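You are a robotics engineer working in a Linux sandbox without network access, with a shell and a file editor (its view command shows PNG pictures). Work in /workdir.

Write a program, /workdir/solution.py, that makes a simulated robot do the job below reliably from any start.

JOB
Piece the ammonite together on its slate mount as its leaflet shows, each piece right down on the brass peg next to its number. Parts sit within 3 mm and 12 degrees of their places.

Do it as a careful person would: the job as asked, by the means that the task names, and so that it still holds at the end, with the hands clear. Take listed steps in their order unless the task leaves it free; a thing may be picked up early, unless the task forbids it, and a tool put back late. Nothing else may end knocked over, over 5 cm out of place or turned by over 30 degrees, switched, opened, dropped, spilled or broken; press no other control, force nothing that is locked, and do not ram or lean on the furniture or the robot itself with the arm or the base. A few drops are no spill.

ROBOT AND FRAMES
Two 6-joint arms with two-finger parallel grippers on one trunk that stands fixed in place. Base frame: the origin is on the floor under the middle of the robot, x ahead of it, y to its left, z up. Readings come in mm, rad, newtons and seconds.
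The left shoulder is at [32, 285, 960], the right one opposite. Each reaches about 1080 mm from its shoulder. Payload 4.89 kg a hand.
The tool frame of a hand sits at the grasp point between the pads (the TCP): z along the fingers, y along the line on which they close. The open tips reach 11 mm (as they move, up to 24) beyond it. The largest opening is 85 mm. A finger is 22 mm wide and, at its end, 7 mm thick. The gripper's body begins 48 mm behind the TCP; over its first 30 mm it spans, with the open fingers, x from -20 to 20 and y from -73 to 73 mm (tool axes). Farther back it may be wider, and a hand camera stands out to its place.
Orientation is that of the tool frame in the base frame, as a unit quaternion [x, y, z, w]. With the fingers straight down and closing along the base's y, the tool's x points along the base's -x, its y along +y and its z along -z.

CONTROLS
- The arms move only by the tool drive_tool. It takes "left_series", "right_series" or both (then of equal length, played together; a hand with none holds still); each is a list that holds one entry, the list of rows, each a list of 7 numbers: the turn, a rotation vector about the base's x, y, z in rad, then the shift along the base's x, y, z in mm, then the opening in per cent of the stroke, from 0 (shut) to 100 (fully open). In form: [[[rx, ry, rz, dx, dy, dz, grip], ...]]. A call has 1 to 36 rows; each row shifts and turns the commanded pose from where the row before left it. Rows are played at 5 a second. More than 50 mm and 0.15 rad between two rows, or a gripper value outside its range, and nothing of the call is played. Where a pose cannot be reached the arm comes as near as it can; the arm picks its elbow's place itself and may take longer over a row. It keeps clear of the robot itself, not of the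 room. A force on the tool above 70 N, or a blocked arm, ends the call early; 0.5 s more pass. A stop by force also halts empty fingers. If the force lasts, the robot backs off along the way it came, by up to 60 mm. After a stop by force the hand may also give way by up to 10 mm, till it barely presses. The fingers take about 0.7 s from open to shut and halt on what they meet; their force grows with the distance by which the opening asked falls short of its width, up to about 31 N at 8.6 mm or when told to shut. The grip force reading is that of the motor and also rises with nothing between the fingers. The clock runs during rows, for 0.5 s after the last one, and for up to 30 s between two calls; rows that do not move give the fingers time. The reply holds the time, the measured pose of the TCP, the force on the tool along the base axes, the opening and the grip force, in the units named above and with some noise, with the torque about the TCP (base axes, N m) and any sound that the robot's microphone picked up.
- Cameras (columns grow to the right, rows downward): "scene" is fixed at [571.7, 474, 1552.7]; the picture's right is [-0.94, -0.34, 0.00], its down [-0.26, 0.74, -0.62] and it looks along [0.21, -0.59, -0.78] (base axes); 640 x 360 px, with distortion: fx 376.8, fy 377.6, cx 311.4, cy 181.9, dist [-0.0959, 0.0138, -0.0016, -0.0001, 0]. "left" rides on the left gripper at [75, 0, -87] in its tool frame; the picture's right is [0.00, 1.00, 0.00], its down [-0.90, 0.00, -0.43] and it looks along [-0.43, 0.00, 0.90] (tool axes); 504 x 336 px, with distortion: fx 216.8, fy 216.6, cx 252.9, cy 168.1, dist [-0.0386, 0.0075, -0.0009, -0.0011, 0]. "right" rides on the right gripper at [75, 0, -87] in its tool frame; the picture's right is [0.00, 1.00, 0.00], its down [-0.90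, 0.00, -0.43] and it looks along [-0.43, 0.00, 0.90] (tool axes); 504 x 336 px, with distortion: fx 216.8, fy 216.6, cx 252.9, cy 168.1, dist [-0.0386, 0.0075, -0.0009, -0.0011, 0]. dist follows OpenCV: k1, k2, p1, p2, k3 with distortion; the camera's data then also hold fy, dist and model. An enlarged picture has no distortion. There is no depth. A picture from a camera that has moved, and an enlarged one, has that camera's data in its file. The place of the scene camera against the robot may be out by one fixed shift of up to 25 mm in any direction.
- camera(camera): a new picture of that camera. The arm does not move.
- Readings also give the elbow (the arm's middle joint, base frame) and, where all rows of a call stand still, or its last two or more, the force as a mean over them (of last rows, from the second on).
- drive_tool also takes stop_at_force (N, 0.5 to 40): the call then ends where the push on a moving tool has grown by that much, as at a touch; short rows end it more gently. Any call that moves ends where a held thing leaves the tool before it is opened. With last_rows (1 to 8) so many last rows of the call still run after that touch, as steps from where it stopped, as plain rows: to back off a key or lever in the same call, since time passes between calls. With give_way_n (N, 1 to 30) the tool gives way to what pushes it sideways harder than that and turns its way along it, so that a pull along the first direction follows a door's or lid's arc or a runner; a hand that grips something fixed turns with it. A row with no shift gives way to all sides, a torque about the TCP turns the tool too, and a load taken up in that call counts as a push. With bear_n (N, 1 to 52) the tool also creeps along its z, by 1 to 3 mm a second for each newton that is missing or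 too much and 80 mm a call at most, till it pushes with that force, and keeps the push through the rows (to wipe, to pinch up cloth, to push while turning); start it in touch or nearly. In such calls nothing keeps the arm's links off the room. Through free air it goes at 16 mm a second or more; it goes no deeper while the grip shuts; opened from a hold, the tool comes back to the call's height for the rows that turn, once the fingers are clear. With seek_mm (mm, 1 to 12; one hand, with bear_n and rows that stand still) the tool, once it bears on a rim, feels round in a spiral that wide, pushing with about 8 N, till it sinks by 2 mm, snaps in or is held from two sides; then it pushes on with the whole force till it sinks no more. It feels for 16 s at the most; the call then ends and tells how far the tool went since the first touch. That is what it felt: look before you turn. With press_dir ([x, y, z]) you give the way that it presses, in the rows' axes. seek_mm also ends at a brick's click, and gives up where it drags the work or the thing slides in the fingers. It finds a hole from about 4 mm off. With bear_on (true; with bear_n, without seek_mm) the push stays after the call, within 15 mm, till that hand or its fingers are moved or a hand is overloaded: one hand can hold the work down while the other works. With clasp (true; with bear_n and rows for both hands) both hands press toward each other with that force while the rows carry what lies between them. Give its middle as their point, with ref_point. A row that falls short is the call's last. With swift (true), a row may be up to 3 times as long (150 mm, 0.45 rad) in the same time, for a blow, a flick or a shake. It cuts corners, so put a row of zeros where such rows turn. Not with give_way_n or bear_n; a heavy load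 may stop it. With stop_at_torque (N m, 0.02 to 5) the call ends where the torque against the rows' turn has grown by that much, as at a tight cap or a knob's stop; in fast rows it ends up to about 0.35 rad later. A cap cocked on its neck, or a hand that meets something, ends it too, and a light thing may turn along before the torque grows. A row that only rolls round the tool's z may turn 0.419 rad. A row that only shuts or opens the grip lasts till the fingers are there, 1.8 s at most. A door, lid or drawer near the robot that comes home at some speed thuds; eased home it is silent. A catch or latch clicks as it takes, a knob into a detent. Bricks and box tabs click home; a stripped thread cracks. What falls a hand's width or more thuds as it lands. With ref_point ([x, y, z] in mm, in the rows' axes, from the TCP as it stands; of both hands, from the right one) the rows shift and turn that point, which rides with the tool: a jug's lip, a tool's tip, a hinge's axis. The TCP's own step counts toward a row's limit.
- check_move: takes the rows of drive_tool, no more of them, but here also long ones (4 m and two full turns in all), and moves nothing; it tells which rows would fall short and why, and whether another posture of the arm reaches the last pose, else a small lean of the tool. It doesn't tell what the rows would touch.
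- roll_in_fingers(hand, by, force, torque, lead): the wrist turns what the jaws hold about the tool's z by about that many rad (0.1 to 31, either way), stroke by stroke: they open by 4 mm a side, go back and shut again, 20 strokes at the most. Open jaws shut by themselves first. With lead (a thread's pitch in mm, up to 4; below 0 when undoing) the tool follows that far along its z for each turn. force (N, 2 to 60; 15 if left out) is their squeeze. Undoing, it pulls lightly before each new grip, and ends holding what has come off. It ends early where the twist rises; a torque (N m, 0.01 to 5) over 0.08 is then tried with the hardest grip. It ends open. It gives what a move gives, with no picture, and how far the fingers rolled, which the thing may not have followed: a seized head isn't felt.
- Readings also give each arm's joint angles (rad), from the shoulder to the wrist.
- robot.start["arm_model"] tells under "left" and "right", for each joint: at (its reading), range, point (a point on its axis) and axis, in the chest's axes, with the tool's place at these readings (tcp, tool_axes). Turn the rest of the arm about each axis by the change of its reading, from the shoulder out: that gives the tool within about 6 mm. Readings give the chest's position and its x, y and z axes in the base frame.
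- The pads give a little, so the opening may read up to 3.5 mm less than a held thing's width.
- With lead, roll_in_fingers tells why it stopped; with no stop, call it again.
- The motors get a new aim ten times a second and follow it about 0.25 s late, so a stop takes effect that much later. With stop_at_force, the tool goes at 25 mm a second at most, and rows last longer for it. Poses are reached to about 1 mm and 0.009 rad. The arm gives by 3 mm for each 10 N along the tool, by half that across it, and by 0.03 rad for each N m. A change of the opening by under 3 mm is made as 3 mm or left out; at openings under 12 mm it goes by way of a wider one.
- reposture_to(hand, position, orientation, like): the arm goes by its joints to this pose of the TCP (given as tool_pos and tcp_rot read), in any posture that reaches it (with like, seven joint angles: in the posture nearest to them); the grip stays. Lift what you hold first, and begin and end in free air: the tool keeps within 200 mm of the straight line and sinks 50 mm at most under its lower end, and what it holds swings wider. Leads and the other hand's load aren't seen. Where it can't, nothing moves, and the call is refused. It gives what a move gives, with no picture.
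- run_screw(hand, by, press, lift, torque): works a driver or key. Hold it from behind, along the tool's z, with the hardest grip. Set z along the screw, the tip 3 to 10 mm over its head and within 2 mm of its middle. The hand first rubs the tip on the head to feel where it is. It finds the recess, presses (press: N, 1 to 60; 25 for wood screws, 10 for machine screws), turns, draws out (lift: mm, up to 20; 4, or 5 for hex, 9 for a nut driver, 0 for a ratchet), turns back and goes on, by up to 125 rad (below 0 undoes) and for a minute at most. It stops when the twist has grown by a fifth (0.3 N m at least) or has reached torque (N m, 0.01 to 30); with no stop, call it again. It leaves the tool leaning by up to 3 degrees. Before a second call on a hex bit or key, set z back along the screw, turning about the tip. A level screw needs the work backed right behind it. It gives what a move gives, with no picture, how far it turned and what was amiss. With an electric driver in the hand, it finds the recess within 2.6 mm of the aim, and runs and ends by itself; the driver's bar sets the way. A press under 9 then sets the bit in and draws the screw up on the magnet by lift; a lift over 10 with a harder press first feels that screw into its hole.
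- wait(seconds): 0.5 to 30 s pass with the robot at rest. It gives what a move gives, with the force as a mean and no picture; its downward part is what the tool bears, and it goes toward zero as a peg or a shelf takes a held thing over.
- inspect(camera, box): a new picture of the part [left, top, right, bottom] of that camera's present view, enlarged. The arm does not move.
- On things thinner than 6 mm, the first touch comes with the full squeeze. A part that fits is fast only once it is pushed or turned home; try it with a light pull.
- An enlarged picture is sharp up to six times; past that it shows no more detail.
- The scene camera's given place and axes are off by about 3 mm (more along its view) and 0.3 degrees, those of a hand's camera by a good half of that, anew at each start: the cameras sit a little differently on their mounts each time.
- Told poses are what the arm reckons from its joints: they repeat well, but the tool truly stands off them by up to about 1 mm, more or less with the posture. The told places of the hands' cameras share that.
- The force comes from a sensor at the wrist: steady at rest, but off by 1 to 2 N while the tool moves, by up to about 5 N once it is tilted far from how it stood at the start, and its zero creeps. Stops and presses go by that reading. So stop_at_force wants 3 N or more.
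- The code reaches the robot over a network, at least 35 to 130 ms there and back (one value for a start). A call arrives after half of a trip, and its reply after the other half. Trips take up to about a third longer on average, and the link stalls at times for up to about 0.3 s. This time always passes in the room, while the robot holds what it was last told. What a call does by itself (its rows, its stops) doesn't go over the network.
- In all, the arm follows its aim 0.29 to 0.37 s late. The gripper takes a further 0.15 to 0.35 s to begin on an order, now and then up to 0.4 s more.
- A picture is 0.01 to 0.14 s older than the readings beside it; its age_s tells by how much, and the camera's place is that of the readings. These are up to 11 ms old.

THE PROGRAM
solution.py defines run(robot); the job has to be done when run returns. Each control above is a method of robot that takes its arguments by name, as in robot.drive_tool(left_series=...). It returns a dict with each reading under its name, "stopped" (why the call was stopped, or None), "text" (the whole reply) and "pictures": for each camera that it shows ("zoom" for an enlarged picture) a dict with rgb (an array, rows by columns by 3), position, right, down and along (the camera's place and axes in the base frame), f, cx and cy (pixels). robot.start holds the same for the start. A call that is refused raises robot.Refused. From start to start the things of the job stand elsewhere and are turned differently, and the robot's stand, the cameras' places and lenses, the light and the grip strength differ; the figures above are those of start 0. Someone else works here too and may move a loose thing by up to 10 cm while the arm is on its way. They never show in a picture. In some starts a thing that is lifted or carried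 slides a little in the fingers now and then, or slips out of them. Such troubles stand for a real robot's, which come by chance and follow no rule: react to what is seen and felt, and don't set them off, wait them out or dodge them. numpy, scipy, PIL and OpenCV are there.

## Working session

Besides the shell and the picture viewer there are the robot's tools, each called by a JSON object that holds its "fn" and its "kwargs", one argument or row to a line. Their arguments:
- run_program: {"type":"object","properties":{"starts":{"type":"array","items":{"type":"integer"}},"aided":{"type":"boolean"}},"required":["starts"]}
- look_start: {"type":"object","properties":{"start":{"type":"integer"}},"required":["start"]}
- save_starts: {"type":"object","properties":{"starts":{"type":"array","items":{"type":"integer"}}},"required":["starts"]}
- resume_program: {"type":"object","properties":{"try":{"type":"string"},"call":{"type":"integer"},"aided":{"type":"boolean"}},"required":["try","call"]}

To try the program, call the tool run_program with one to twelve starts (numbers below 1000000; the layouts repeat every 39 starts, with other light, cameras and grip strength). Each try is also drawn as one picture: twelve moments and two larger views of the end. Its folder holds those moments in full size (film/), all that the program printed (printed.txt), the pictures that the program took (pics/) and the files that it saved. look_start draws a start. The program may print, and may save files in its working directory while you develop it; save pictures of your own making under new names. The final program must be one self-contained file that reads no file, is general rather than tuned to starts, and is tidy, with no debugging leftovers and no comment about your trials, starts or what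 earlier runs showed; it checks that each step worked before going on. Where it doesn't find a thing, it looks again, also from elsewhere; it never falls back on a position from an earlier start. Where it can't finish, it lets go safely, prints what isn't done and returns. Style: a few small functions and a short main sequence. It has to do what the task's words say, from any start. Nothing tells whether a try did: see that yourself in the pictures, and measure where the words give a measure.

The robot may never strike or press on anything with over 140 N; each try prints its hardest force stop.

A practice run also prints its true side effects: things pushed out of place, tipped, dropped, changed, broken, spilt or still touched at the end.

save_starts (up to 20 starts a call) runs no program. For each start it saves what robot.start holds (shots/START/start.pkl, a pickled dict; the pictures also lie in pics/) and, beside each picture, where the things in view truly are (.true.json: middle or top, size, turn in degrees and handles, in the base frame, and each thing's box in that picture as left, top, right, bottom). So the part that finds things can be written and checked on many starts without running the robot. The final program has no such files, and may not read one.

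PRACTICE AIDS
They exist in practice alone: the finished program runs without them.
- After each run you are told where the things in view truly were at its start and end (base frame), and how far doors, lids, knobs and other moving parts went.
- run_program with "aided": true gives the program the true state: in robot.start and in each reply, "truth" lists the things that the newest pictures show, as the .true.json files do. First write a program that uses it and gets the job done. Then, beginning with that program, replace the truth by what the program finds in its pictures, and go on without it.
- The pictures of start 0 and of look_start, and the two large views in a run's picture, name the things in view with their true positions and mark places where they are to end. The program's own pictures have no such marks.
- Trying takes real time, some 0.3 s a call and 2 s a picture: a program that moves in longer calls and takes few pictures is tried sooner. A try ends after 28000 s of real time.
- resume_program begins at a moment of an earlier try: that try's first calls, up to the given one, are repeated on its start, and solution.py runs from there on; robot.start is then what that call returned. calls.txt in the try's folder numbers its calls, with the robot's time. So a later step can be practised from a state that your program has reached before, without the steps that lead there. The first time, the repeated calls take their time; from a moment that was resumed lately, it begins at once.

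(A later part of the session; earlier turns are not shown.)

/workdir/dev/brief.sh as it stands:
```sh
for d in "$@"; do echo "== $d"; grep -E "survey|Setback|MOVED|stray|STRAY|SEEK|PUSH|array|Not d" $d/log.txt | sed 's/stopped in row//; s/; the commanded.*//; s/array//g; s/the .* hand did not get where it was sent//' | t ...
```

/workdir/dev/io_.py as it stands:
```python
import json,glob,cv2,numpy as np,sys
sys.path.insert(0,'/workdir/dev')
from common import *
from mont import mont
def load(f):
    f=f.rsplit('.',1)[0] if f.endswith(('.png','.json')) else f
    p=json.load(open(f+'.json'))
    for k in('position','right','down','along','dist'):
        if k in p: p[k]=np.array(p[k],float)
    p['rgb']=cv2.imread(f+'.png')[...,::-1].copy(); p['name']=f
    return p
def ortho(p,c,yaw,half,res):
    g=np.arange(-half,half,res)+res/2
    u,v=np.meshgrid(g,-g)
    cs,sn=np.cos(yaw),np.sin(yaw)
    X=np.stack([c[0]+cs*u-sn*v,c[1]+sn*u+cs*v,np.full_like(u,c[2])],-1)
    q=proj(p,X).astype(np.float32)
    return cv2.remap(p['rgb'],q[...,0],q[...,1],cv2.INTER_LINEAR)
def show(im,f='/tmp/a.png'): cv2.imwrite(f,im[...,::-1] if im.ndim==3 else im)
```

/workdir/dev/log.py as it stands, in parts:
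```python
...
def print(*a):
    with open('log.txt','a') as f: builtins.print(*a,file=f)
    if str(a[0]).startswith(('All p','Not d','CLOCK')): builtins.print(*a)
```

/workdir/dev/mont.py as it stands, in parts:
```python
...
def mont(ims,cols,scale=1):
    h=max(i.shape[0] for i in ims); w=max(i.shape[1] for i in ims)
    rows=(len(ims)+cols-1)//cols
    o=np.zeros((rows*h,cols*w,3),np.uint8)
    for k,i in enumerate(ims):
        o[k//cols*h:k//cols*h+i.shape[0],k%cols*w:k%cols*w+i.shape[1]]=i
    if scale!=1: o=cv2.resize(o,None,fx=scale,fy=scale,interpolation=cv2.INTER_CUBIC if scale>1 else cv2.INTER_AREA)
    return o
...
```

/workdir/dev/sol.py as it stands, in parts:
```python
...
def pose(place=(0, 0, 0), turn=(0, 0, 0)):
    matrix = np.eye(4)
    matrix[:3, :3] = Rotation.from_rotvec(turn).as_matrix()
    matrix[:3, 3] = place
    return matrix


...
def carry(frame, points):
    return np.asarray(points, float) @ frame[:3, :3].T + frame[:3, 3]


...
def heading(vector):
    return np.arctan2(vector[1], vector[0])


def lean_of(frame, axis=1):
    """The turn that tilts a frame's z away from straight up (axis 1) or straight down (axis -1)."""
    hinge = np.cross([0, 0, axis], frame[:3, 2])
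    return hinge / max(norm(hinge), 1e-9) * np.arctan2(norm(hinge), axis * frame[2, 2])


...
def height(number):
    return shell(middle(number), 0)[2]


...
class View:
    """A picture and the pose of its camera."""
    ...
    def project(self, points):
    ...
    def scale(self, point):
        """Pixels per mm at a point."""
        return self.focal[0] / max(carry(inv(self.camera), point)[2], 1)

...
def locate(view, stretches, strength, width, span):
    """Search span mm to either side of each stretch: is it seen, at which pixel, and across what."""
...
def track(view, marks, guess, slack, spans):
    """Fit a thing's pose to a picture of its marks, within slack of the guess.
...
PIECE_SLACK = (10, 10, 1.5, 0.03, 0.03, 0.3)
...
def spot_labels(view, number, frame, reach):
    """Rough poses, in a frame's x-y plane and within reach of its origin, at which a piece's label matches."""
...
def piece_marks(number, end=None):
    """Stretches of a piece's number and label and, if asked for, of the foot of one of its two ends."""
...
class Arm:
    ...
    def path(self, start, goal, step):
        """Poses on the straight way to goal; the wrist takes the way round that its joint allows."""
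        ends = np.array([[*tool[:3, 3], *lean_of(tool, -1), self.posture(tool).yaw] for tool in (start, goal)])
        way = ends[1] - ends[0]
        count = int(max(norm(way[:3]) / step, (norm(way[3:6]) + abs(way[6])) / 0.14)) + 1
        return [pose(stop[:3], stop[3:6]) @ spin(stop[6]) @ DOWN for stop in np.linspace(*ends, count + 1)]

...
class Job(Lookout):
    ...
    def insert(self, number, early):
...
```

{"fn": "run_program", "kwargs": {
  "starts": [5,0,25,17],
  "aided": true
}}

```text
start 5: the program ran to its end; ended at 1080 s after 659 calls; force stops 0; side effects: none; picture: runs/018_start5/film.png
truly, at the start (base frame, mm): slate mount middle [890.0, 69.0, 754.0], turned -87.0 degrees; ammonite piece middle [804.0, -153.0, 750.0], turned 141.0 degrees; ammonite piece middle [894.0, 373.0, 750.0], turned -174.0 degrees; ammonite piece middle [691.0, -270.0, 751.0], turned -24.0 degrees; ammonite piece middle [1012.0, 297.0, 751.0], turned 118.0 degrees; ammonite piece middle [677.0, 413.0, 752.0], turned -91.0 degrees; ammonite piece middle [897.0, -102.0, 753.0], turned 74.0 degrees; ammonite piece middle [932.0, -225.0, 754.0], turned 27.0 degrees; ammonite piece middle [703.0, 122.0, 754.0], turned 169.0 degrees; ammonite piece middle [834.0, -248.0, 755.0], turned -113.0 degrees; ammonite piece middle [880.0, 257.0, 756.0], turned -128.0 degrees; ammonite piece middle [715.0, -5.0, 757.0], turned -118.0 degrees; ammonite piece middle [706.0, 295.0, 758.0], turned 144.0 degrees; ammonite piece middle [992.0, -127.0, 759.0], turned 140.0 degrees; ammonite piece middle [718.0, 198.0, 760.0], turned -134.0 degrees
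truly, at the end (base frame, mm): slate mount middle [890.0, 69.0, 754.0], turned -87.0 degrees; ammonite piece middle [900.0, 106.0, 768.0], turned 91.0 degrees; ammonite piece middle [877.0, 97.0, 768.0], turned 142.0 degrees; ammonite piece middle [869.0, 72.0, 769.0], turned -174.0 degrees; ammonite piece middle [880.0, 47.0, 769.0], turned -127.0 degrees; ammonite piece middle [907.0, 37.0, 770.0], turned -86.0 degrees; ammonite piece middle [935.0, 46.0, 771.0], turned -45.0 degrees; ammonite piece middle [951.0, 73.0, 772.0], turned -7.0 degrees; ammonite piece middle [948.0, 105.0, 772.0], turned 31.0 degrees; ammonite piece middle [925.0, 129.0, 773.0], turned 65.0 degrees; ammonite piece middle [890.0, 137.0, 774.0], turned 100.0 degrees; ammonite piece middle [857.0, 121.0, 775.0], turned 135.0 degrees; ammonite piece middle [835.0, 90.0, 776.0], turned 170.0 degrees; ammonite piece middle [836.0, 51.0, 777.0], turned -160.0 degrees; ammonite piece middle [858.0, 15.0, 778.0], turned -127.0 degrees
All pieces are on their pegs.
CLOCK 1079.5

start 0: the program ran to its end; ended at 1209 s after 697 calls; force stops 0; side effects: none; picture: runs/018_start0/film.png
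truly, at the start (base frame, mm): slate mount middle [846.0, -48.0, 754.0], turned -90.0 degrees; ammonite piece middle [691.0, -188.0, 750.0], turned 148.0 degrees; ammonite piece middle [989.0, 190.0, 750.0], turned -165.0 degrees; ammonite piece middle [686.0, -352.0, 751.0], turned -95.0 degrees; ammonite piece middle [1000.0, 80.0, 751.0], turned -165.0 degrees; ammonite piece middle [726.0, 241.0, 752.0], turned 52.0 degrees; ammonite piece middle [903.0, -247.0, 753.0], turned 143.0 degrees; ammonite piece middle [955.0, -386.0, 754.0], turned 171.0 degrees; ammonite piece middle [851.0, 130.0, 754.0], turned -116.0 degrees; ammonite piece middle [884.0, -323.0, 755.0], turned -170.0 degrees; ammonite piece middle [918.0, 179.0, 756.0], turned -162.0 degrees; ammonite piece middle [713.0, -260.0, 757.0], turned 154.0 degrees; ammonite piece middle [806.0, 230.0, 758.0], turned -14.0 degrees; ammonite piece middle [1016.0, -233.0, 759.0], turned 177.0 degrees; ammonite piece middle [702.0, 131.0, 760.0], turned -136.0 degrees
truly, at the end (base frame, mm): slate mount middle [846.0, -49.0, 754.0], turned -90.0 degrees; ammonite piece middle [859.0, -12.0, 768.0], turned 92.0 degrees; ammonite piece middle [836.0, -20.0, 768.0], turned 142.0 degrees; ammonite piece middle [826.0, -44.0, 769.0], turned -171.0 degrees; ammonite piece middle [836.0, -70.0, 769.0], turned -131.0 degrees; ammonite piece middle [862.0, -82.0, 770.0], turned -89.0 degrees; ammonite piece middle [890.0, -75.0, 771.0], turned -49.0 degrees; ammonite piece middle [907.0, -48.0, 772.0], turned -11.0 degrees; ammonite piece middle [906.0, -16.0, 772.0], turned 27.0 degrees; ammonite piece middle [884.0, 10.0, 773.0], turned 62.0 degrees; ammonite piece middle [850.0, 19.0, 774.0], turned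 99.0 degrees; ammonite piece middle [816.0, 6.0, 775.0], turned 132.0 degrees; ammonite piece middle [793.0, -24.0, 776.0], turned 166.0 degrees; ammonite piece middle [791.0, -63.0, 777.0], turned -164.0 degrees; ammonite piece middle [812.0, -100.0, 778.0], turned -131.0 degrees
All pieces are on their pegs.
CLOCK 1208.8

start 25: the program ran to its end; ended at 797 s after 500 calls; force stops 0; side effects: none; picture: runs/018_start25/film.png
truly, at the start (base frame, mm): slate mount middle [757.0, 5.0, 754.0], turned -86.0 degrees; ammonite piece middle [737.0, -184.0, 750.0], turned 144.0 degrees; ammonite piece middle [809.0, 297.0, 750.0], turned 178.0 degrees; ammonite piece middle [679.0, -320.0, 751.0], turned -106.0 degrees; ammonite piece middle [954.0, 165.0, 751.0], turned -162.0 degrees; ammonite piece middle [631.0, 364.0, 752.0], turned 42.0 degrees; ammonite piece middle [823.0, -207.0, 753.0], turned 149.0 degrees; ammonite piece middle [895.0, -292.0, 754.0], turned -111.0 degrees; ammonite piece middle [796.0, 207.0, 754.0], turned -133.0 degrees; ammonite piece middle [760.0, -323.0, 755.0], turned 40.0 degrees; ammonite piece middle [871.0, 223.0, 756.0], turned -9.0 degrees; ammonite piece middle [671.0, -217.0, 757.0], turned -19.0 degrees; ammonite piece middle [700.0, 286.0, 758.0], turned -135.0 degrees; ammonite piece middle [904.0, -203.0, 759.0], turned -142.0 degrees; ammonite piece middle [674.0, 192.0, 760.0], turned 80.0 degrees
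truly, at the end (base frame, mm): slate mount middle [757.0, 5.0, 754.0], turned -86.0 degrees; ammonite piece middle [766.0, 43.0, 768.0], turned 89.0 degrees; ammonite piece middle [744.0, 33.0, 768.0], turned 143.0 degrees; ammonite piece middle [737.0, 7.0, 769.0], turned -173.0 degrees; ammonite piece middle [747.0, -16.0, 769.0], turned -127.0 degrees; ammonite piece middle [774.0, -27.0, 770.0], turned -85.0 degrees; ammonite piece middle [803.0, -18.0, 771.0], turned -45.0 degrees; ammonite piece middle [819.0, 10.0, 772.0], turned -7.0 degrees; ammonite piece middle [814.0, 41.0, 772.0], turned 30.0 degrees; ammonite piece middle [791.0, 65.0, 773.0], turned 68.0 degrees; ammonite piece middle [756.0, 73.0, 774.0], turned 102.0 degrees; ammonite piece middle [723.0, 57.0, 775.0], turned 135.0 degrees; ammonite piece middle [702.0, 26.0, 776.0], turned 169.0 degrees; ammonite piece middle [703.0, -13.0, 777.0], turned -159.0 degrees; ammonite piece middle [725.0, -49.0, 778.0], turned -127.0 degrees
All pieces are on their pegs.
CLOCK 797.0

start 17: the program ran to its end; ended at 992 s after 582 calls; force stops 0; side effects: none; picture: runs/018_start17/film.png
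truly, at the start (base frame, mm): slate mount middle [878.0, 27.0, 754.0], turned -87.0 degrees; ammonite piece middle [818.0, -157.0, 750.0], turned -80.0 degrees; ammonite piece middle [826.0, 196.0, 750.0], turned -145.0 degrees; ammonite piece middle [789.0, -306.0, 751.0], turned -29.0 degrees; ammonite piece middle [994.0, 259.0, 751.0], turned 24.0 degrees; ammonite piece middle [695.0, 288.0, 752.0], turned 174.0 degrees; ammonite piece middle [934.0, -168.0, 753.0], turned -56.0 degrees; ammonite piece middle [997.0, -339.0, 754.0], turned -93.0 degrees; ammonite piece middle [722.0, 120.0, 754.0], turned 157.0 degrees; ammonite piece middle [692.0, -289.0, 755.0], turned -177.0 degrees; ammonite piece middle [916.0, 200.0, 756.0], turned -171.0 degrees; ammonite piece middle [695.0, -127.0, 757.0], turned -122.0 degrees; ammonite piece middle [810.0, 304.0, 758.0], turned -176.0 degrees; ammonite piece middle [939.0, -242.0, 759.0], turned 11.0 degrees; ammonite piece middle [697.0, 211.0, 760.0], turned -9.0 degrees
truly, at the end (base frame, mm): slate mount middle [878.0, 27.0, 754.0], turned -87.0 degrees; ammonite piece middle [889.0, 64.0, 768.0], turned 95.0 degrees; ammonite piece middle [866.0, 56.0, 768.0], turned 143.0 degrees; ammonite piece middle [858.0, 30.0, 769.0], turned -173.0 degrees; ammonite piece middle [896.0, -5.0, 770.0], turned -87.0 degrees; ammonite piece middle [924.0, 4.0, 771.0], turned -46.0 degrees; ammonite piece middle [940.0, 31.0, 772.0], turned -7.0 degrees; ammonite piece middle [937.0, 62.0, 772.0], turned 30.0 degrees; ammonite piece middle [914.0, 88.0, 773.0], turned 66.0 degrees; ammonite piece middle [879.0, 95.0, 774.0], turned 101.0 degrees; ammonite piece middle [845.0, 80.0, 775.0], turned 136.0 degrees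; ammonite piece middle [824.0, 49.0, 776.0], turned 169.0 degrees; ammonite piece middle [825.0, 9.0, 777.0], turned -160.0 degrees; ammonite piece middle [846.0, -26.0, 778.0], turned -127.0 degrees
All pieces are on their pegs.
CLOCK 992.0
```

```bash
cd /workdir; bash dev/brief.sh runs/018_* | cut -c1-120; grep RESULT runs/018_start17/log.txt | tail -15 | tr -s ' '; ls runs/018_start17/film; ls runs/018_start17/pics/*.png | tail -16 | head -3
```

```text
== runs/018_start0
survey [1, 2, 3, 4, 5, 6, 7, 8, 9, 10, 11, 12, 13, 14]
 SEEK [ 1.42 -2.33 2.01] [0.2, 1.0, 2.0] 3 (left hand): it sank and bears again, or is held from two sides; th
plan 2 left 2.6(p20 c0 y-6 l0.28 e0 w22) (([904., 114., 740.]), ([0., 0., 1.])) 162.2
 MOVED 2 [ 2. -1. -1.]
plan 2 left 3.5(p30 c0 y-6 l0.29 e0 w22) (([864., 214., 741.]), ([0., 0., 1.])) 172.4
 SEEK [ 0.76 -1.41 -0.58] [0.6, 0.9, 2.7] 3 (left hand): it sank and bears again, or is held from two sides; t
plan 4 left 5.2(p30 c0 y84 l0.39 e0 w33) (([784., 114., 741.]), ([0., 0., 1.])) 297.5
plan 5 left 0.0(p-0 c0 y174 l0.13 e0 w29) (([684., -26., 741.]), ([0., 0., 1.])) 387.5
 SEEK [ 1.82 -0.21 0.4 ] [0.7, -0.1, 1.6] 3 (left hand): it sank and bears again, or is held from two sides; t
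Setback: : 11 (left hand): the held thing left the tool
 stray 10 [861. 131. 755.] 0.54 6
 stray 10 [862. 132. 755.] 0.53 6
 STRAY 10 [875. 129. 755.] up [0.27 0.96 0. ]
plan 10 left 1.4(p80 c0 y174 l0.38 e0 w41) (([841., 134., 746.]), ([0. , 0.4, 0.9])) 790.6
Setback: : 4 (left hand): the held thing left the tool
 SEEK [ 1.38 -2.14 1.51] [-0.4, -0.1, 1.0] 3 (left hand): it sank and bears again, or is held from two sides; 
 MOVED 11 [61. 0. 0.]
 SEEK [ 0.61 -2.98 1.89] [-0.6, -0.6, 1.3] 3 (left hand): it sank and bears again, or is held from two sides; 
plan 13 right 3.5(p10 c10 y172 l0.24 e0 w52) (([861., 134., 739.]), ([0., 0., 1.])) 1035.1
 MOVED 13 [ 1. 1. -1.]
plan 13 right 4.2(p20 c9 y170 l0.25 e0 w52) (([881., 134., 740.]), ([0., 0., 1.])) 1046.8
 SEEK [-0.14 -2.06 0.74] [-1.3, 0.1, 1.2] 3 (left hand): it sank and bears again, or is held from two sides; t
== runs/018_start17
survey [1, 2, 3, 4, 5, 6, 7, 8, 9, 10, 11, 12, 13, 14]
plan 1 right 0.7(p-0 c0 y174 l0.26 e0 w21) (([ 751., -160., 741.]), ([0., 0., 1.])) 107.9
 SEEK [-1.94 2.23 0.35] [0.1, -0.2, 1.2] 3 (left hand): it sank and bears again, or is held from two sides; th
 SEEK [-0.39 2.45 0.19] [-0.3, -0.5, 1.5] 3 (left hand): it sank and bears again, or is held from two sides; t
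plan 4 left 2.6(p20 c0 y174 l0.30 e0 w26) (([731., 40., 741.]), ([0., 0., 1.])) 296.2
 SEEK [ 2.17 -0.7 0.92] [-0.6, -0.3, 1.8] 3 (left hand): it sank and bears again, or is held from two sides; t
plan 7 right 1.0(p-10 c0 y174 l0.16 e0 w34) (([ 991., -340., 741.]), ([0., 0., 1.])) 491.1
 MOVED 7 None
 PUSH [-0.16 -0.99 1.25] [-3.2, -2.4, 3.5] None
 SEEK [-2.24 0.25 -0.34] [-0.1, 1.0, 2.4] 3 (left hand): it sank and bears again, or is held from two sides; t
plan 9 right 0.2(p-0 c0 y-6 l0.19 e0 w38) (([ 691., -260., 740.]), ([0., 0., 1.])) 644.0
 SEEK [-2.1 1.19 0.97] [0.5, -0.9, 1.7] 3 (left hand): it sank and bears again, or is held from two sides; the
 SEEK [-2.73 1.6 2.55] [0.4, 0.4, 1.1] 3 (left hand): it sank and bears again, or is held from two sides; the 
 SEEK [-0.74 0.43 3.15] [-3.7, -11.7, -4.6] None
 SEEK [-0.13 1.47 1.48] [0.2, 0.0, 0.2] 3 (left hand): it sank and bears again, or is held from two sides; the
== runs/018_start25
survey [1, 2, 3, 4, 5, 6, 7, 8, 9, 10, 11, 12, 13, 14]
 SEEK [-1.93 -0.29 0.94] [-0.9, 0.6, 2.1] 3 (left hand): it sank and bears again, or is held from two sides; t
 SEEK [-2.38 0.35 -0.37] [0.3, 1.1, 1.4] 3 (left hand): it sank and bears again, or is held from two sides; th
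 PUSH [1.05 0.99 1.53] [1.1, -2.0, 2.6] None
 SEEK [-1.3 -1.49 0. ] [1.4, 0.6, 1.9] 3 (left hand): it sank and bears again, or is held from two sides; the 
 SEEK [-2.23 -0.43 1.72] [-0.2, 1.0, 3.4] 3 (left hand): it sank and bears again, or is held from two sides; t
 SEEK [-2.15 -0.64 1.27] [1.6, -0.3, 0.8] 3 (left hand): it sank and bears again, or is held from two sides; t
== runs/018_start5
survey [1, 2, 3, 4, 5, 6, 7, 8, 9, 10, 11, 12, 13, 14]
plan 1 right 0.6(p-0 c0 y174 l0.26 e0 w21) (([ 756., -151., 741.]), ([0., 0., 1.])) 120.8
 PUSH [-0.91 0.86 -0.83] [3.0, -5.2, 3.0] None
plan 3 right 0.7(p-0 c0 y174 l0.28 e0 w25) (([ 696., -191., 740.]), ([0., 0., 1.])) 243.9
Setback: : 32 (left hand): the held thing left the tool
plan 4 left 2.3(p10 c0 y174 l0.24 e0 w26) (([936., 309., 740.]), ([0., 0., 1.])) 361.4
 MOVED 4 [ 1. -0. -1.]
plan 4 left 2.6(p20 c0 y174 l0.30 e0 w26) (([936., 309., 740.]), ([0., 0., 1.])) 365.5
 SEEK [ 1.55 -0.12 -0.28] [-0.5, -0.1, 1.5] 3 (left hand): it sank and bears again, or is held from two sides;
plan 6 right 0.1(p-0 c0 y174 l0.14 e0 w30) (([ 896., -111., 739.]), ([0., 0., 1.])) 498.9
plan 7 right 0.0(p-0 c0 y174 l0.16 e0 w34) (([ 836., -151., 741.]), ([0., 0., 1.])) 574.7
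Setback: : 3 (right hand): the held thing left the tool
plan 9 right 0.0(p-0 c0 y-6 l0.19 e0 w38) (([ 736., -171., 740.]), ([0., 0., 1.])) 716.6
 SEEK [-1.19 0.39 1.98] [0.3, 0.6, 1.0] 3 (left hand): it sank and bears again, or is held from two sides; the
plan 13 right 2.0(p20 c0 y174 l0.24 e0 w49) (([ 936., -171., 740.]), ([0., 0., 1.])) 946.4
 RESULT 3 [-0.15 0. 0.23] [-0.1 0.1 -0.7]
 RESULT 4 [-0.19 0.25 0.16] [ 0.3 -0.2 -0.5]
 RESULT 5 [-0.15 -0.04 0.54] [ 0.1 -0. -0.4]
 RESULT 6 [-1.59 0.01 0.9 ] [-0.1 0.4 0.7]
 RESULT 7 [-1.56 0.24 1.55] [0.1 0. 0.6]
 RESULT 8 none
 RESULT 9 none
 RESULT 10 [0.64 0.64 0.85] [-0. -0.1 -0.7]
 RESULT 11 [ 0.87 -0.17 0.68] [-0.6 0.1 0.1]
 RESULT 12 [1.01 0.3 1.12] [0.6 0.2 0. ]
 RESULT 13 [ 0.53 -0.18 1.12] [-0.2 -0. 0.1]
 RESULT 14 [-0.44 -0.51 0.49] [-0.4 -0.1 0.4]
 RESULT 8 none
 RESULT 9 [-0.23 0.09 0.73] [-0.3 -0.2 -0.5]
 RESULT 8 [-1.04 0.21 1.1 ] [-0.1 0.1 -0.2]
00_0s.png
01_40s.png
02_76s.png
03_115s.png
04_164s.png
05_232s.png
06_328s.png
07_457s.png
08_627s.png
09_738s.png
10_866s.png
11_992s.png
runs/018_start17/pics/619_zoom.png
runs/018_start17/pics/620_zoom.png
runs/018_start17/pics/621_zoom.png
```

View /workdir/runs/018_start17/film.png

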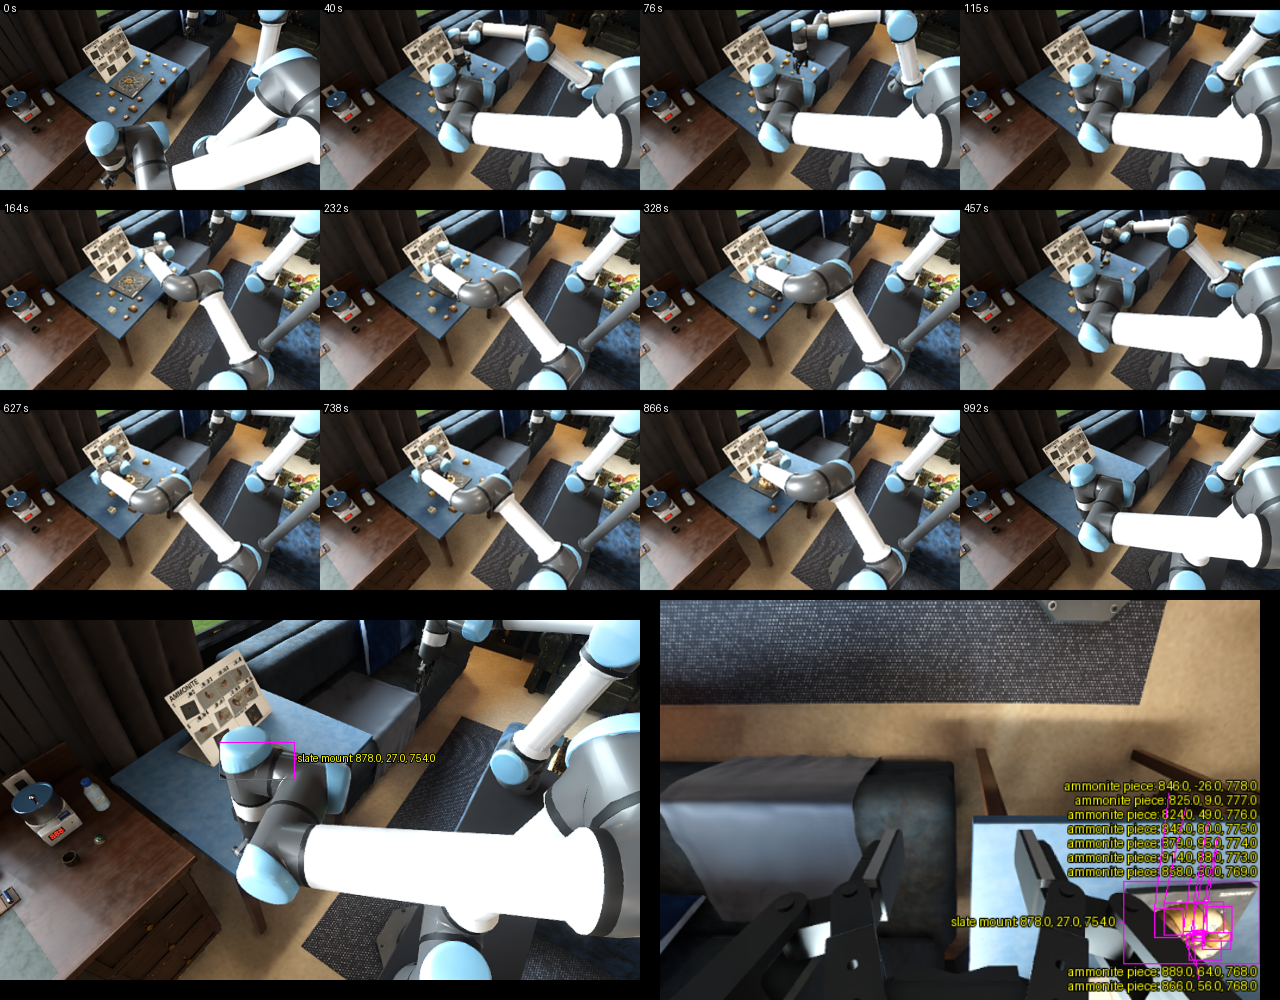

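```bash
cd /workdir; ls runs/018_start17/pics/*.png | tail -22 | xargs -n1 basename | tr '\n' ' '; cat dev/mont.py; F=$(ls runs/018_start17/pics/*.png | tail -20); python dev/mont.py /tmp/m.png 5 0.6 $F
```

```text
613_zoom.png 614_zoom.png 615_zoom.png 616_zoom.png 617_zoom.png 618_zoom.png 619_zoom.png 620_zoom.png 621_zoom.png 622_zoom.png 623_zoom.png 624_zoom.png 625_zoom.png 626_zoom.png 627_zoom.png 629_zoom.png 630_zoom.png 631_zoom.png 632_zoom.png 634_zoom.png 635_zoom.png 636_zoom.png import sys,cv2,numpy as np
def mont(ims,cols,scale=1):
    h=max(i.shape[0] for i in ims); w=max(i.shape[1] for i in ims)
    rows=(len(ims)+cols-1)//cols
    o=np.zeros((rows*h,cols*w,3),np.uint8)
    for k,i in enumerate(ims):
        o[k//cols*h:k//cols*h+i.shape[0],k%cols*w:k%cols*w+i.shape[1]]=i
    if scale!=1: o=cv2.resize(o,None,fx=scale,fy=scale,interpolation=cv2.INTER_CUBIC if scale>1 else cv2.INTER_AREA)
    return o
if __name__=='__main__':
    out,cols,scale=sys.argv[1],int(sys.argv[2]),float(sys.argv[3])
    ims=[]
    for f in sys.argv[4:]:
        i=cv2.imread(f); cv2.putText(i,f.split('/')[-1][:-4],(2,12),0,0.4,(0,255,0)); ims.append(i)
    cv2.imwrite(out,mont(ims,cols,scale))
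```

View /tmp/m.png

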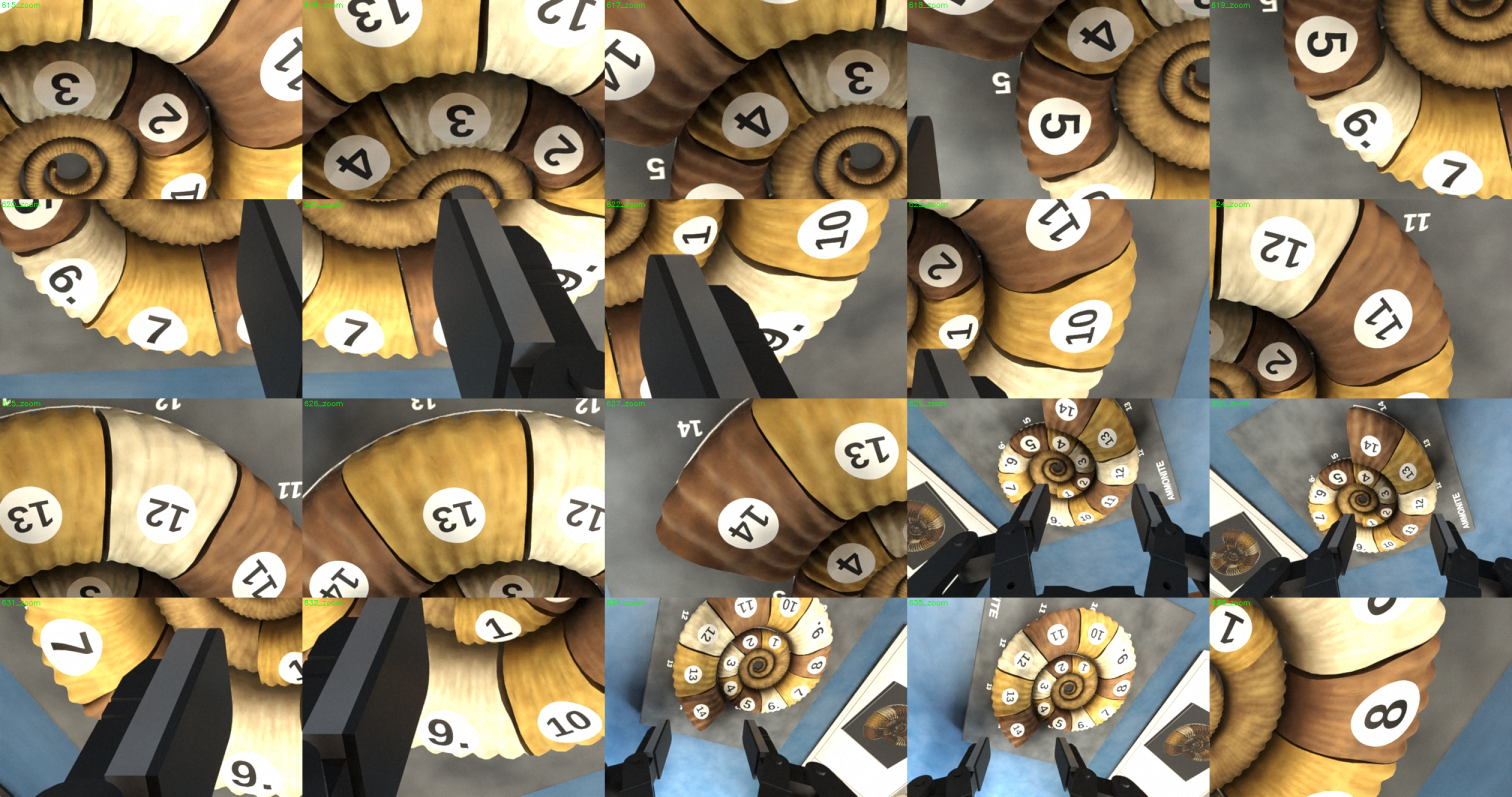

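```bash
cd /workdir; grep -n -B8 -A8 "MOVED 7 None" runs/018_start17/log.txt | sed 's/array//g' | tr -s ' ' | cut -c1-140; awk '$2>505 && $2<560' runs/018_start17/calls.txt | grep -n inspect
```

```text
91- in hand [ 0.1 -0.77 -0.6 ] [-1.1 -0.3 0.1] 28.9 [-0.6, 0.5, 4.5]
92- let go at [-0.32 0.37 0.14]
93- RESULT 6 [-0.34 0.4 -0.17] [-0.2 0. 0.4]
94-plan 7 right 1.0(p-10 c0 y174 l0.16 e0 w34) (([ 991., -340., 741.]), ([0., 0., 1.])) 491.1
95- gripped 33.7 34 True [0.3, 1.0, 1.4] None
96- carry at 20 6 [ 994. -340. 748.] [ 991. -340. 741.]
97- set down [-0.2 -0. 1.5] stopped in row 7 (right hand): the force on the tool changed
98-plan 7 right 4.2(p35 c0 y-6 l0.55 e2 w33) None 522.6
99: MOVED 7 None
100-plan 7 right 4.2(p35 c0 y-6 l0.55 e2 w33) None 536.7
101- exact [-0.1 -0. -1. ] [ 991.7 -340. 741.8] [ 0.1 -0.5 0. ]
102- gripped 31.3 33 True [0.6, 3.3, -0.1] None
103- in hand [ 0.4 0.5 -0.98] [-0. -0.1 1.2] 31.3 [1.0, 3.1, -1.4]
104- carry at 55 62 [ 991. -341. 747.] [953. 38. 759.]
105- in hand [-0.34 -0.12 0.01] [-0.2 0.6 0.7] 31.3 [0.7, 0.4, 0.5]
106- mount [120 98] [0.13 0.26 0.07]
107- mount [117 114] [-0.11 0.15 0.02]
11:308 522.7 s inspect
13:310 530.4 s inspect
15:312 536.8 s inspect
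17:314 544.4 s inspect
19:316 548.5 s inspect
23:320 554.9 s inspect
```

```bash
cd /workdir; export OMP_NUM_THREADS=1 OPENBLAS_NUM_THREADS=1; ls runs/018_start17/pics | grep png | awk -F_ '$1>315 && $1<345' | tr '\n' ' '; python - <<'EOF'
import sys; sys.path.insert(0,'/workdir/dev')
from io_ import load,mont
from sol import *
import glob,os
ims=[]
for f in sorted(glob.glob('/workdir/runs/018_start17/pics/3[0-4]*_zoom.png')):
    v=View(load(f)); q=v.project(np.array([991,-340,765.]))
    if not(100<q[0]<400 and 60<q[1]<280): continue
    print(f[-12:],v.camera[:3,3].round(),v.focal[0].round())
    for g in spot_labels(v,7,pose((991,-340,740)),95):
        p,(ink,rim)=track(v,piece_marks(7),g,PIECE_SLACK,(1.5,1,.6,.5)); print('  ',p[:3,3].round(1),ink/55,rim,np.degrees(lean_of(p)).round(1))
    ims.append(v.rgb[...,::-1].astype(np.uint8))
cv2.imwrite('/tmp/m.png',mont(ims,3,1))
EOF
```

```text
318_zoom.png 319_zoom.png 326_zoom.png 327_zoom.png 332_zoom.png 335_zoom.png 338_zoom.png 338_zoom.png [ 902. -324.  922.] 372.0
   [ 996.3 -341.1  741.1] 1.0 36 [ 0.2  0.5 -0. ]
   [1072.6 -271.3  740.7] 0.7090909090909091 9 [-0.3 -1.1  0. ]
   [1062.  -277.6  740.7] 0.5272727272727272 4 [ 0.5 -1.6  0. ]
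   [ 950.3 -251.2  739.5] 0.4727272727272727 3 [-0.9  0.4  0. ]
```

View /tmp/m.png

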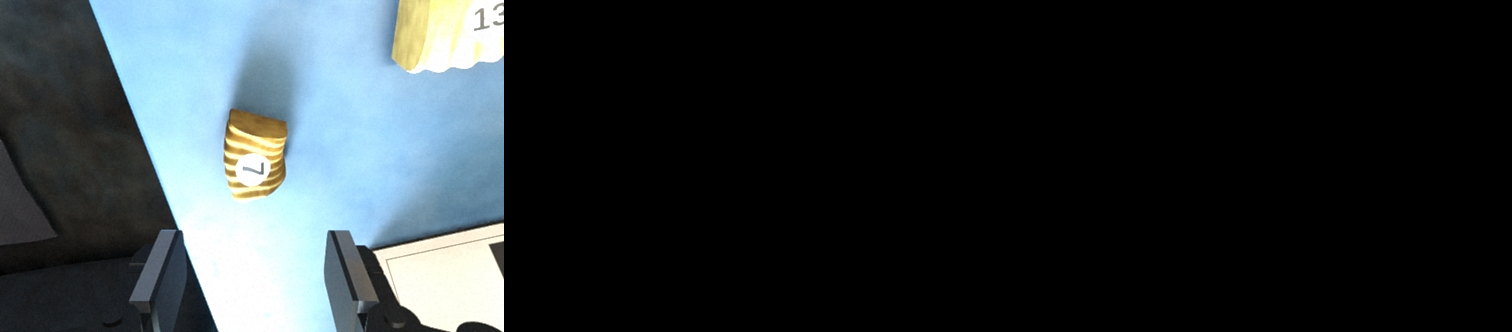

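```bash
cd /workdir; export OMP_NUM_THREADS=1 OPENBLAS_NUM_THREADS=1; python - <<'EOF'
import sys; sys.path.insert(0,'/workdir/dev')
from io_ import load,mont
from sol import *
import glob,os
ims=[]
for f in sorted(glob.glob('/workdir/runs/018_start17/pics/3[4-6]*_zoom.png'))[:6]:
    v=View(load(f)); q=v.project(np.array([991,-340,765.]))
    print(f[-12:],v.camera[:3,3].round(),v.focal[0].round())
    for g in spot_labels(v,7,pose((991,-340,740)),45):
        p,(ink,rim)=track(v,piece_marks(7),g,PIECE_SLACK,(1.5,1,.6,.5)); print('  ',p[:3,3].round(1),round(ink/55,2),rim,np.degrees(lean_of(p)).round(1))
    ims.append(v.rgb[...,::-1].astype(np.uint8))
cv2.imwrite('/tmp/m.png',mont(ims,3,1))
EOF
```

```text
352_zoom.png [ 853. -342. 1029.] 510.0
   [ 992.6 -340.2  740.8] 1.0 28 [ 1.  -0.4  0. ]
   [ 970.4 -347.9  739.7] 0.27 1 [ 0.   0.5 -0. ]
   [ 970.5 -347.4  740. ] 0.18 1 [-0.   0.2  0. ]
   [1004.9 -348.1  740.2] 0.38 1 [-0.4 -0.4  0. ]
   [ 983.2 -322.6  739.8] 0.29 4 [-0.2  0.6  0. ]
   [ 982.9 -322.4  739.9] 0.2 5 [-0.4  0.2  0. ]
354_zoom.png [ 978. -330.  964.] 406.0
   [ 992.  -339.1  740.8] 0.73 26 [ 0.1 -0.1  0. ]
   [ 961.  -358.8  740.2] 0.38 1 [ 0.1  0.  -0. ]
   [1012.7 -301.1  739.9] 0.33 1 [-0.   0.2  0. ]
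   [ 990.3 -352.9  739.6] 0.45 3 [ 0.  0. -0.]
357_zoom.png [ 851. -340. 1029.] 514.0
   [ 992.8 -340.3  740.8] 1.0 25 [ 1.  -0.5  0. ]
   [ 971.8 -348.8  740.1] 0.27 0 [ 0.1 -0.4  0. ]
   [ 971.1 -349.6  740.1] 0.29 2 [ 0.1 -0.1  0. ]
   [ 982.9 -322.3  740.2] 0.31 3 [ 0.2 -0.7  0. ]
   [ 982.2 -322.1  739.8] 0.36 4 [-0.4  0.6  0. ]
   [1005.9 -346.   740.3] 0.55 3 [-0.1 -0.2  0. ]
359_zoom.png [ 979. -330.  965.] 406.0
   [ 992.  -339.   741.1] 1.0 35 [-0.2 -0.1  0. ]
   [1012.3 -300.2  740. ] 0.31 1 [-0.   0.2  0. ]
   [ 960.2 -358.1  740.1] 0.36 0 [ 0.  0. -0.]
   [ 990.6 -352.9  739.4] 0.4 7 [-0.2 -0.2  0. ]
361_zoom.png [ 978. -327.  912.] 953.0
   [ 992.1 -338.9  739.2] 1.0 40 [ 0.1 -0.4  0. ]
   [1000.3 -306.8  739.4] 0.29 1 [-0.1  0.7  0. ]
   [ 980.6 -318.9  739.4] 0.04 6 [ 0.3  0.  -0. ]
   [ 965.3 -340.7  740.4] 0.0 4 [-0.1  0.1  0. ]
   [ 963.  -336.1  740. ] 0.0 0 [0. 0. 0.]
365_zoom.png [ 988. -338.  897.] 810.0
   [ 991.8 -340.1  744.5] 1.0 40 [-0.1 -0.4  0. ]
   [1005.3 -302.5  739.8] 0.22 2 [-0.   0.1  0. ]
   [ 984.  -350.7  739.9] 0.33 5 [-0.   0.9  0. ]
   [ 951.6 -348.8  740.2] 0.09 1 [ 0.   0.1 -0. ]
```

View /tmp/m.png

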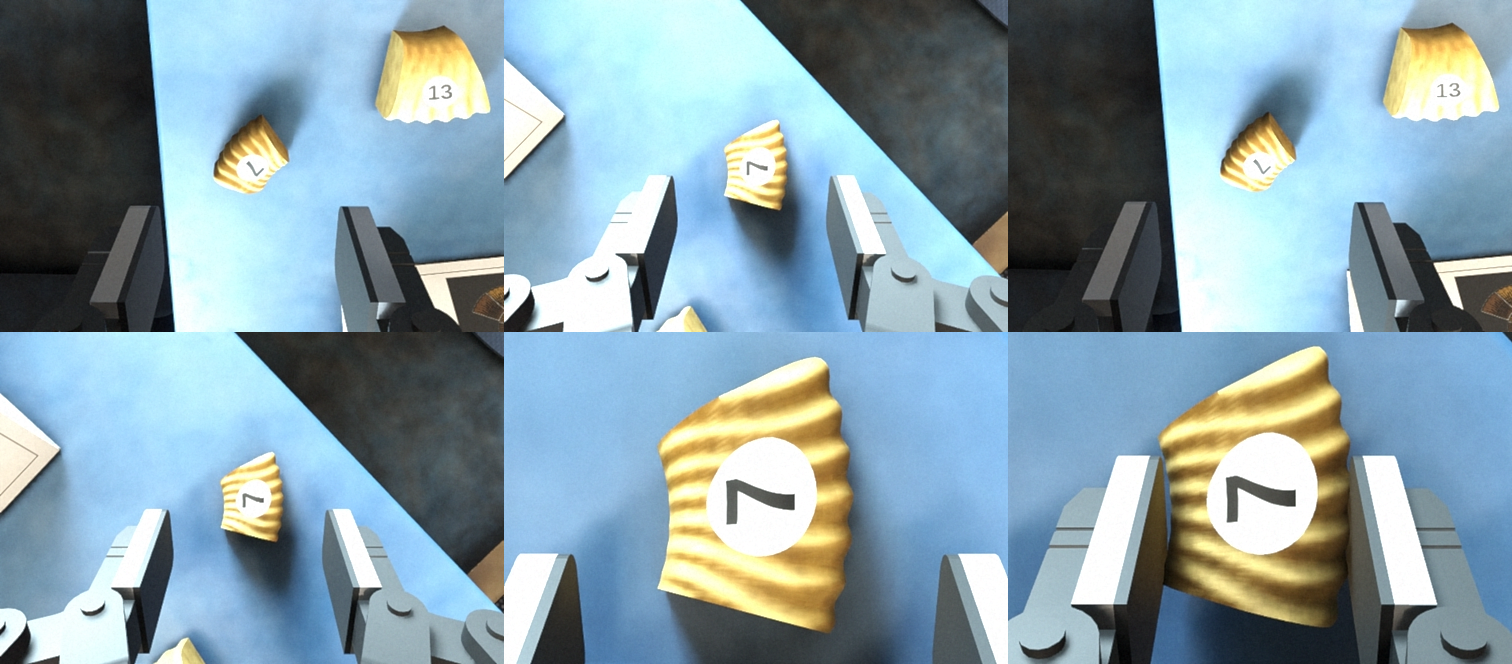

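```bash
cd /workdir; export OMP_NUM_THREADS=1 OPENBLAS_NUM_THREADS=1; python - <<'EOF'
import sys; sys.path.insert(0,'/workdir/dev')
from io_ import load,mont
from sol import *
v=View(load('/workdir/runs/018_start17/pics/354_zoom.png'))
g=spot_labels(v,7,pose((991,-340,740)),45)[0]; print(g[:3,3].round(1),np.degrees(heading(g[:3,0])))
for spans in ((1.5,1,.6,.5),(1.5,1.5,1,1,.6,.5),(2,1.5,1,.6,.5),(1.5,1,1,.6,.6,.5,.5)):
    p,(ink,rim)=track(v,piece_marks(7),g,PIECE_SLACK,spans); print(spans,p[:3,3].round(1),np.degrees(heading(p[:3,0])).round(1),round(ink/55,2),rim)
p,_=track(v,piece_marks(7),g,PIECE_SLACK,(1.5,1,.6,.5))
p,(ink,rim)=track(v,piece_marks(7),p,PIECE_SLACK,(1.5,1,.6,.5)); print(p[:3,3].round(1),np.degrees(heading(p[:3,0])).round(1),round(ink/55,2),rim)
EOF
```

```text
[ 992. -339.  740.] -130.0
(1.5, 1, 0.6, 0.5) [ 992.  -339.1  740.8] -125.1 0.73 26
(1.5, 1.5, 1, 1, 0.6, 0.5) [ 992.  -339.1  740.8] -125.1 0.76 25
(2, 1.5, 1, 0.6, 0.5) [ 992.  -339.1  740.8] -125.1 0.75 26
(1.5, 1, 1, 0.6, 0.6, 0.5, 0.5) [ 992.  -339.1  740.8] -125.1 0.73 25
[ 992.  -339.   741.1] -125.0 0.75 26
```

```bash
cd /workdir; export OMP_NUM_THREADS=1 OPENBLAS_NUM_THREADS=1; python - <<'EOF'
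import sys; sys.path.insert(0,'/workdir/dev')
from io_ import load,mont
from sol import *
ims=[]
for n in (354,359):
    v=View(load(f'/workdir/runs/018_start17/pics/{n}_zoom.png'))
    g=spot_labels(v,7,pose((991,-340,740)),45)[0]
    p,(ink,rim)=track(v,piece_marks(7),g,PIECE_SLACK,(1.5,1,.6,.5))
    st,f,w=piece_marks(7)[0]; seen,px,ac=locate(v,carry(p,st),f,w,1.5)
    print(n,seen.sum(),np.round(((v.project(carry(p,st.mean(1)))-px)*ac).sum(1),2), v.scale(p[:3,3]))
    q=v.project(carry(p,[0,0,height(7)])).astype(int); ims.append(v.rgb[q[1]-30:q[1]+30,q[0]-30:q[0]+30,::-1].astype(np.uint8))
cv2.imwrite('/tmp/m.png',mont(ims,2,7))
EOF
```

```text
354 55 [0.36 0.41 0.46 0.43 0.43 0.43 0.4  0.32 0.34 0.32 0.33 0.18 0.16 0.27
 0.28 0.25 0.49 0.53 0.55 0.12 0.14 0.12 0.12 0.1  0.06 0.17 0.13 0.16
 0.08 0.07 0.1  0.04 0.12 0.04 0.42 0.46 0.47 0.47 0.46 0.44 0.41 0.41
 0.17 0.11 0.13 0.1  0.08 0.07 0.06 0.04 0.05 0.04 0.06 0.1  0.19] 1.8221584546329441
359 55 [0.38 0.23 0.28 0.28 0.24 0.28 0.2  0.2  0.15 0.18 0.17 0.05 0.05 0.23
 0.22 0.1  0.3  0.34 0.32 0.08 0.08 0.06 0.09 0.18 0.07 0.19 0.18 0.19
 0.1  0.09 0.08 0.07 0.13 0.09 0.23 0.22 0.17 0.16 0.17 0.18 0.16 0.19
 0.1  0.06 0.18 0.2  0.2  0.2  0.21 0.2  0.16 0.13 0.08 0.1  0.29] 1.8171931257376843
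```

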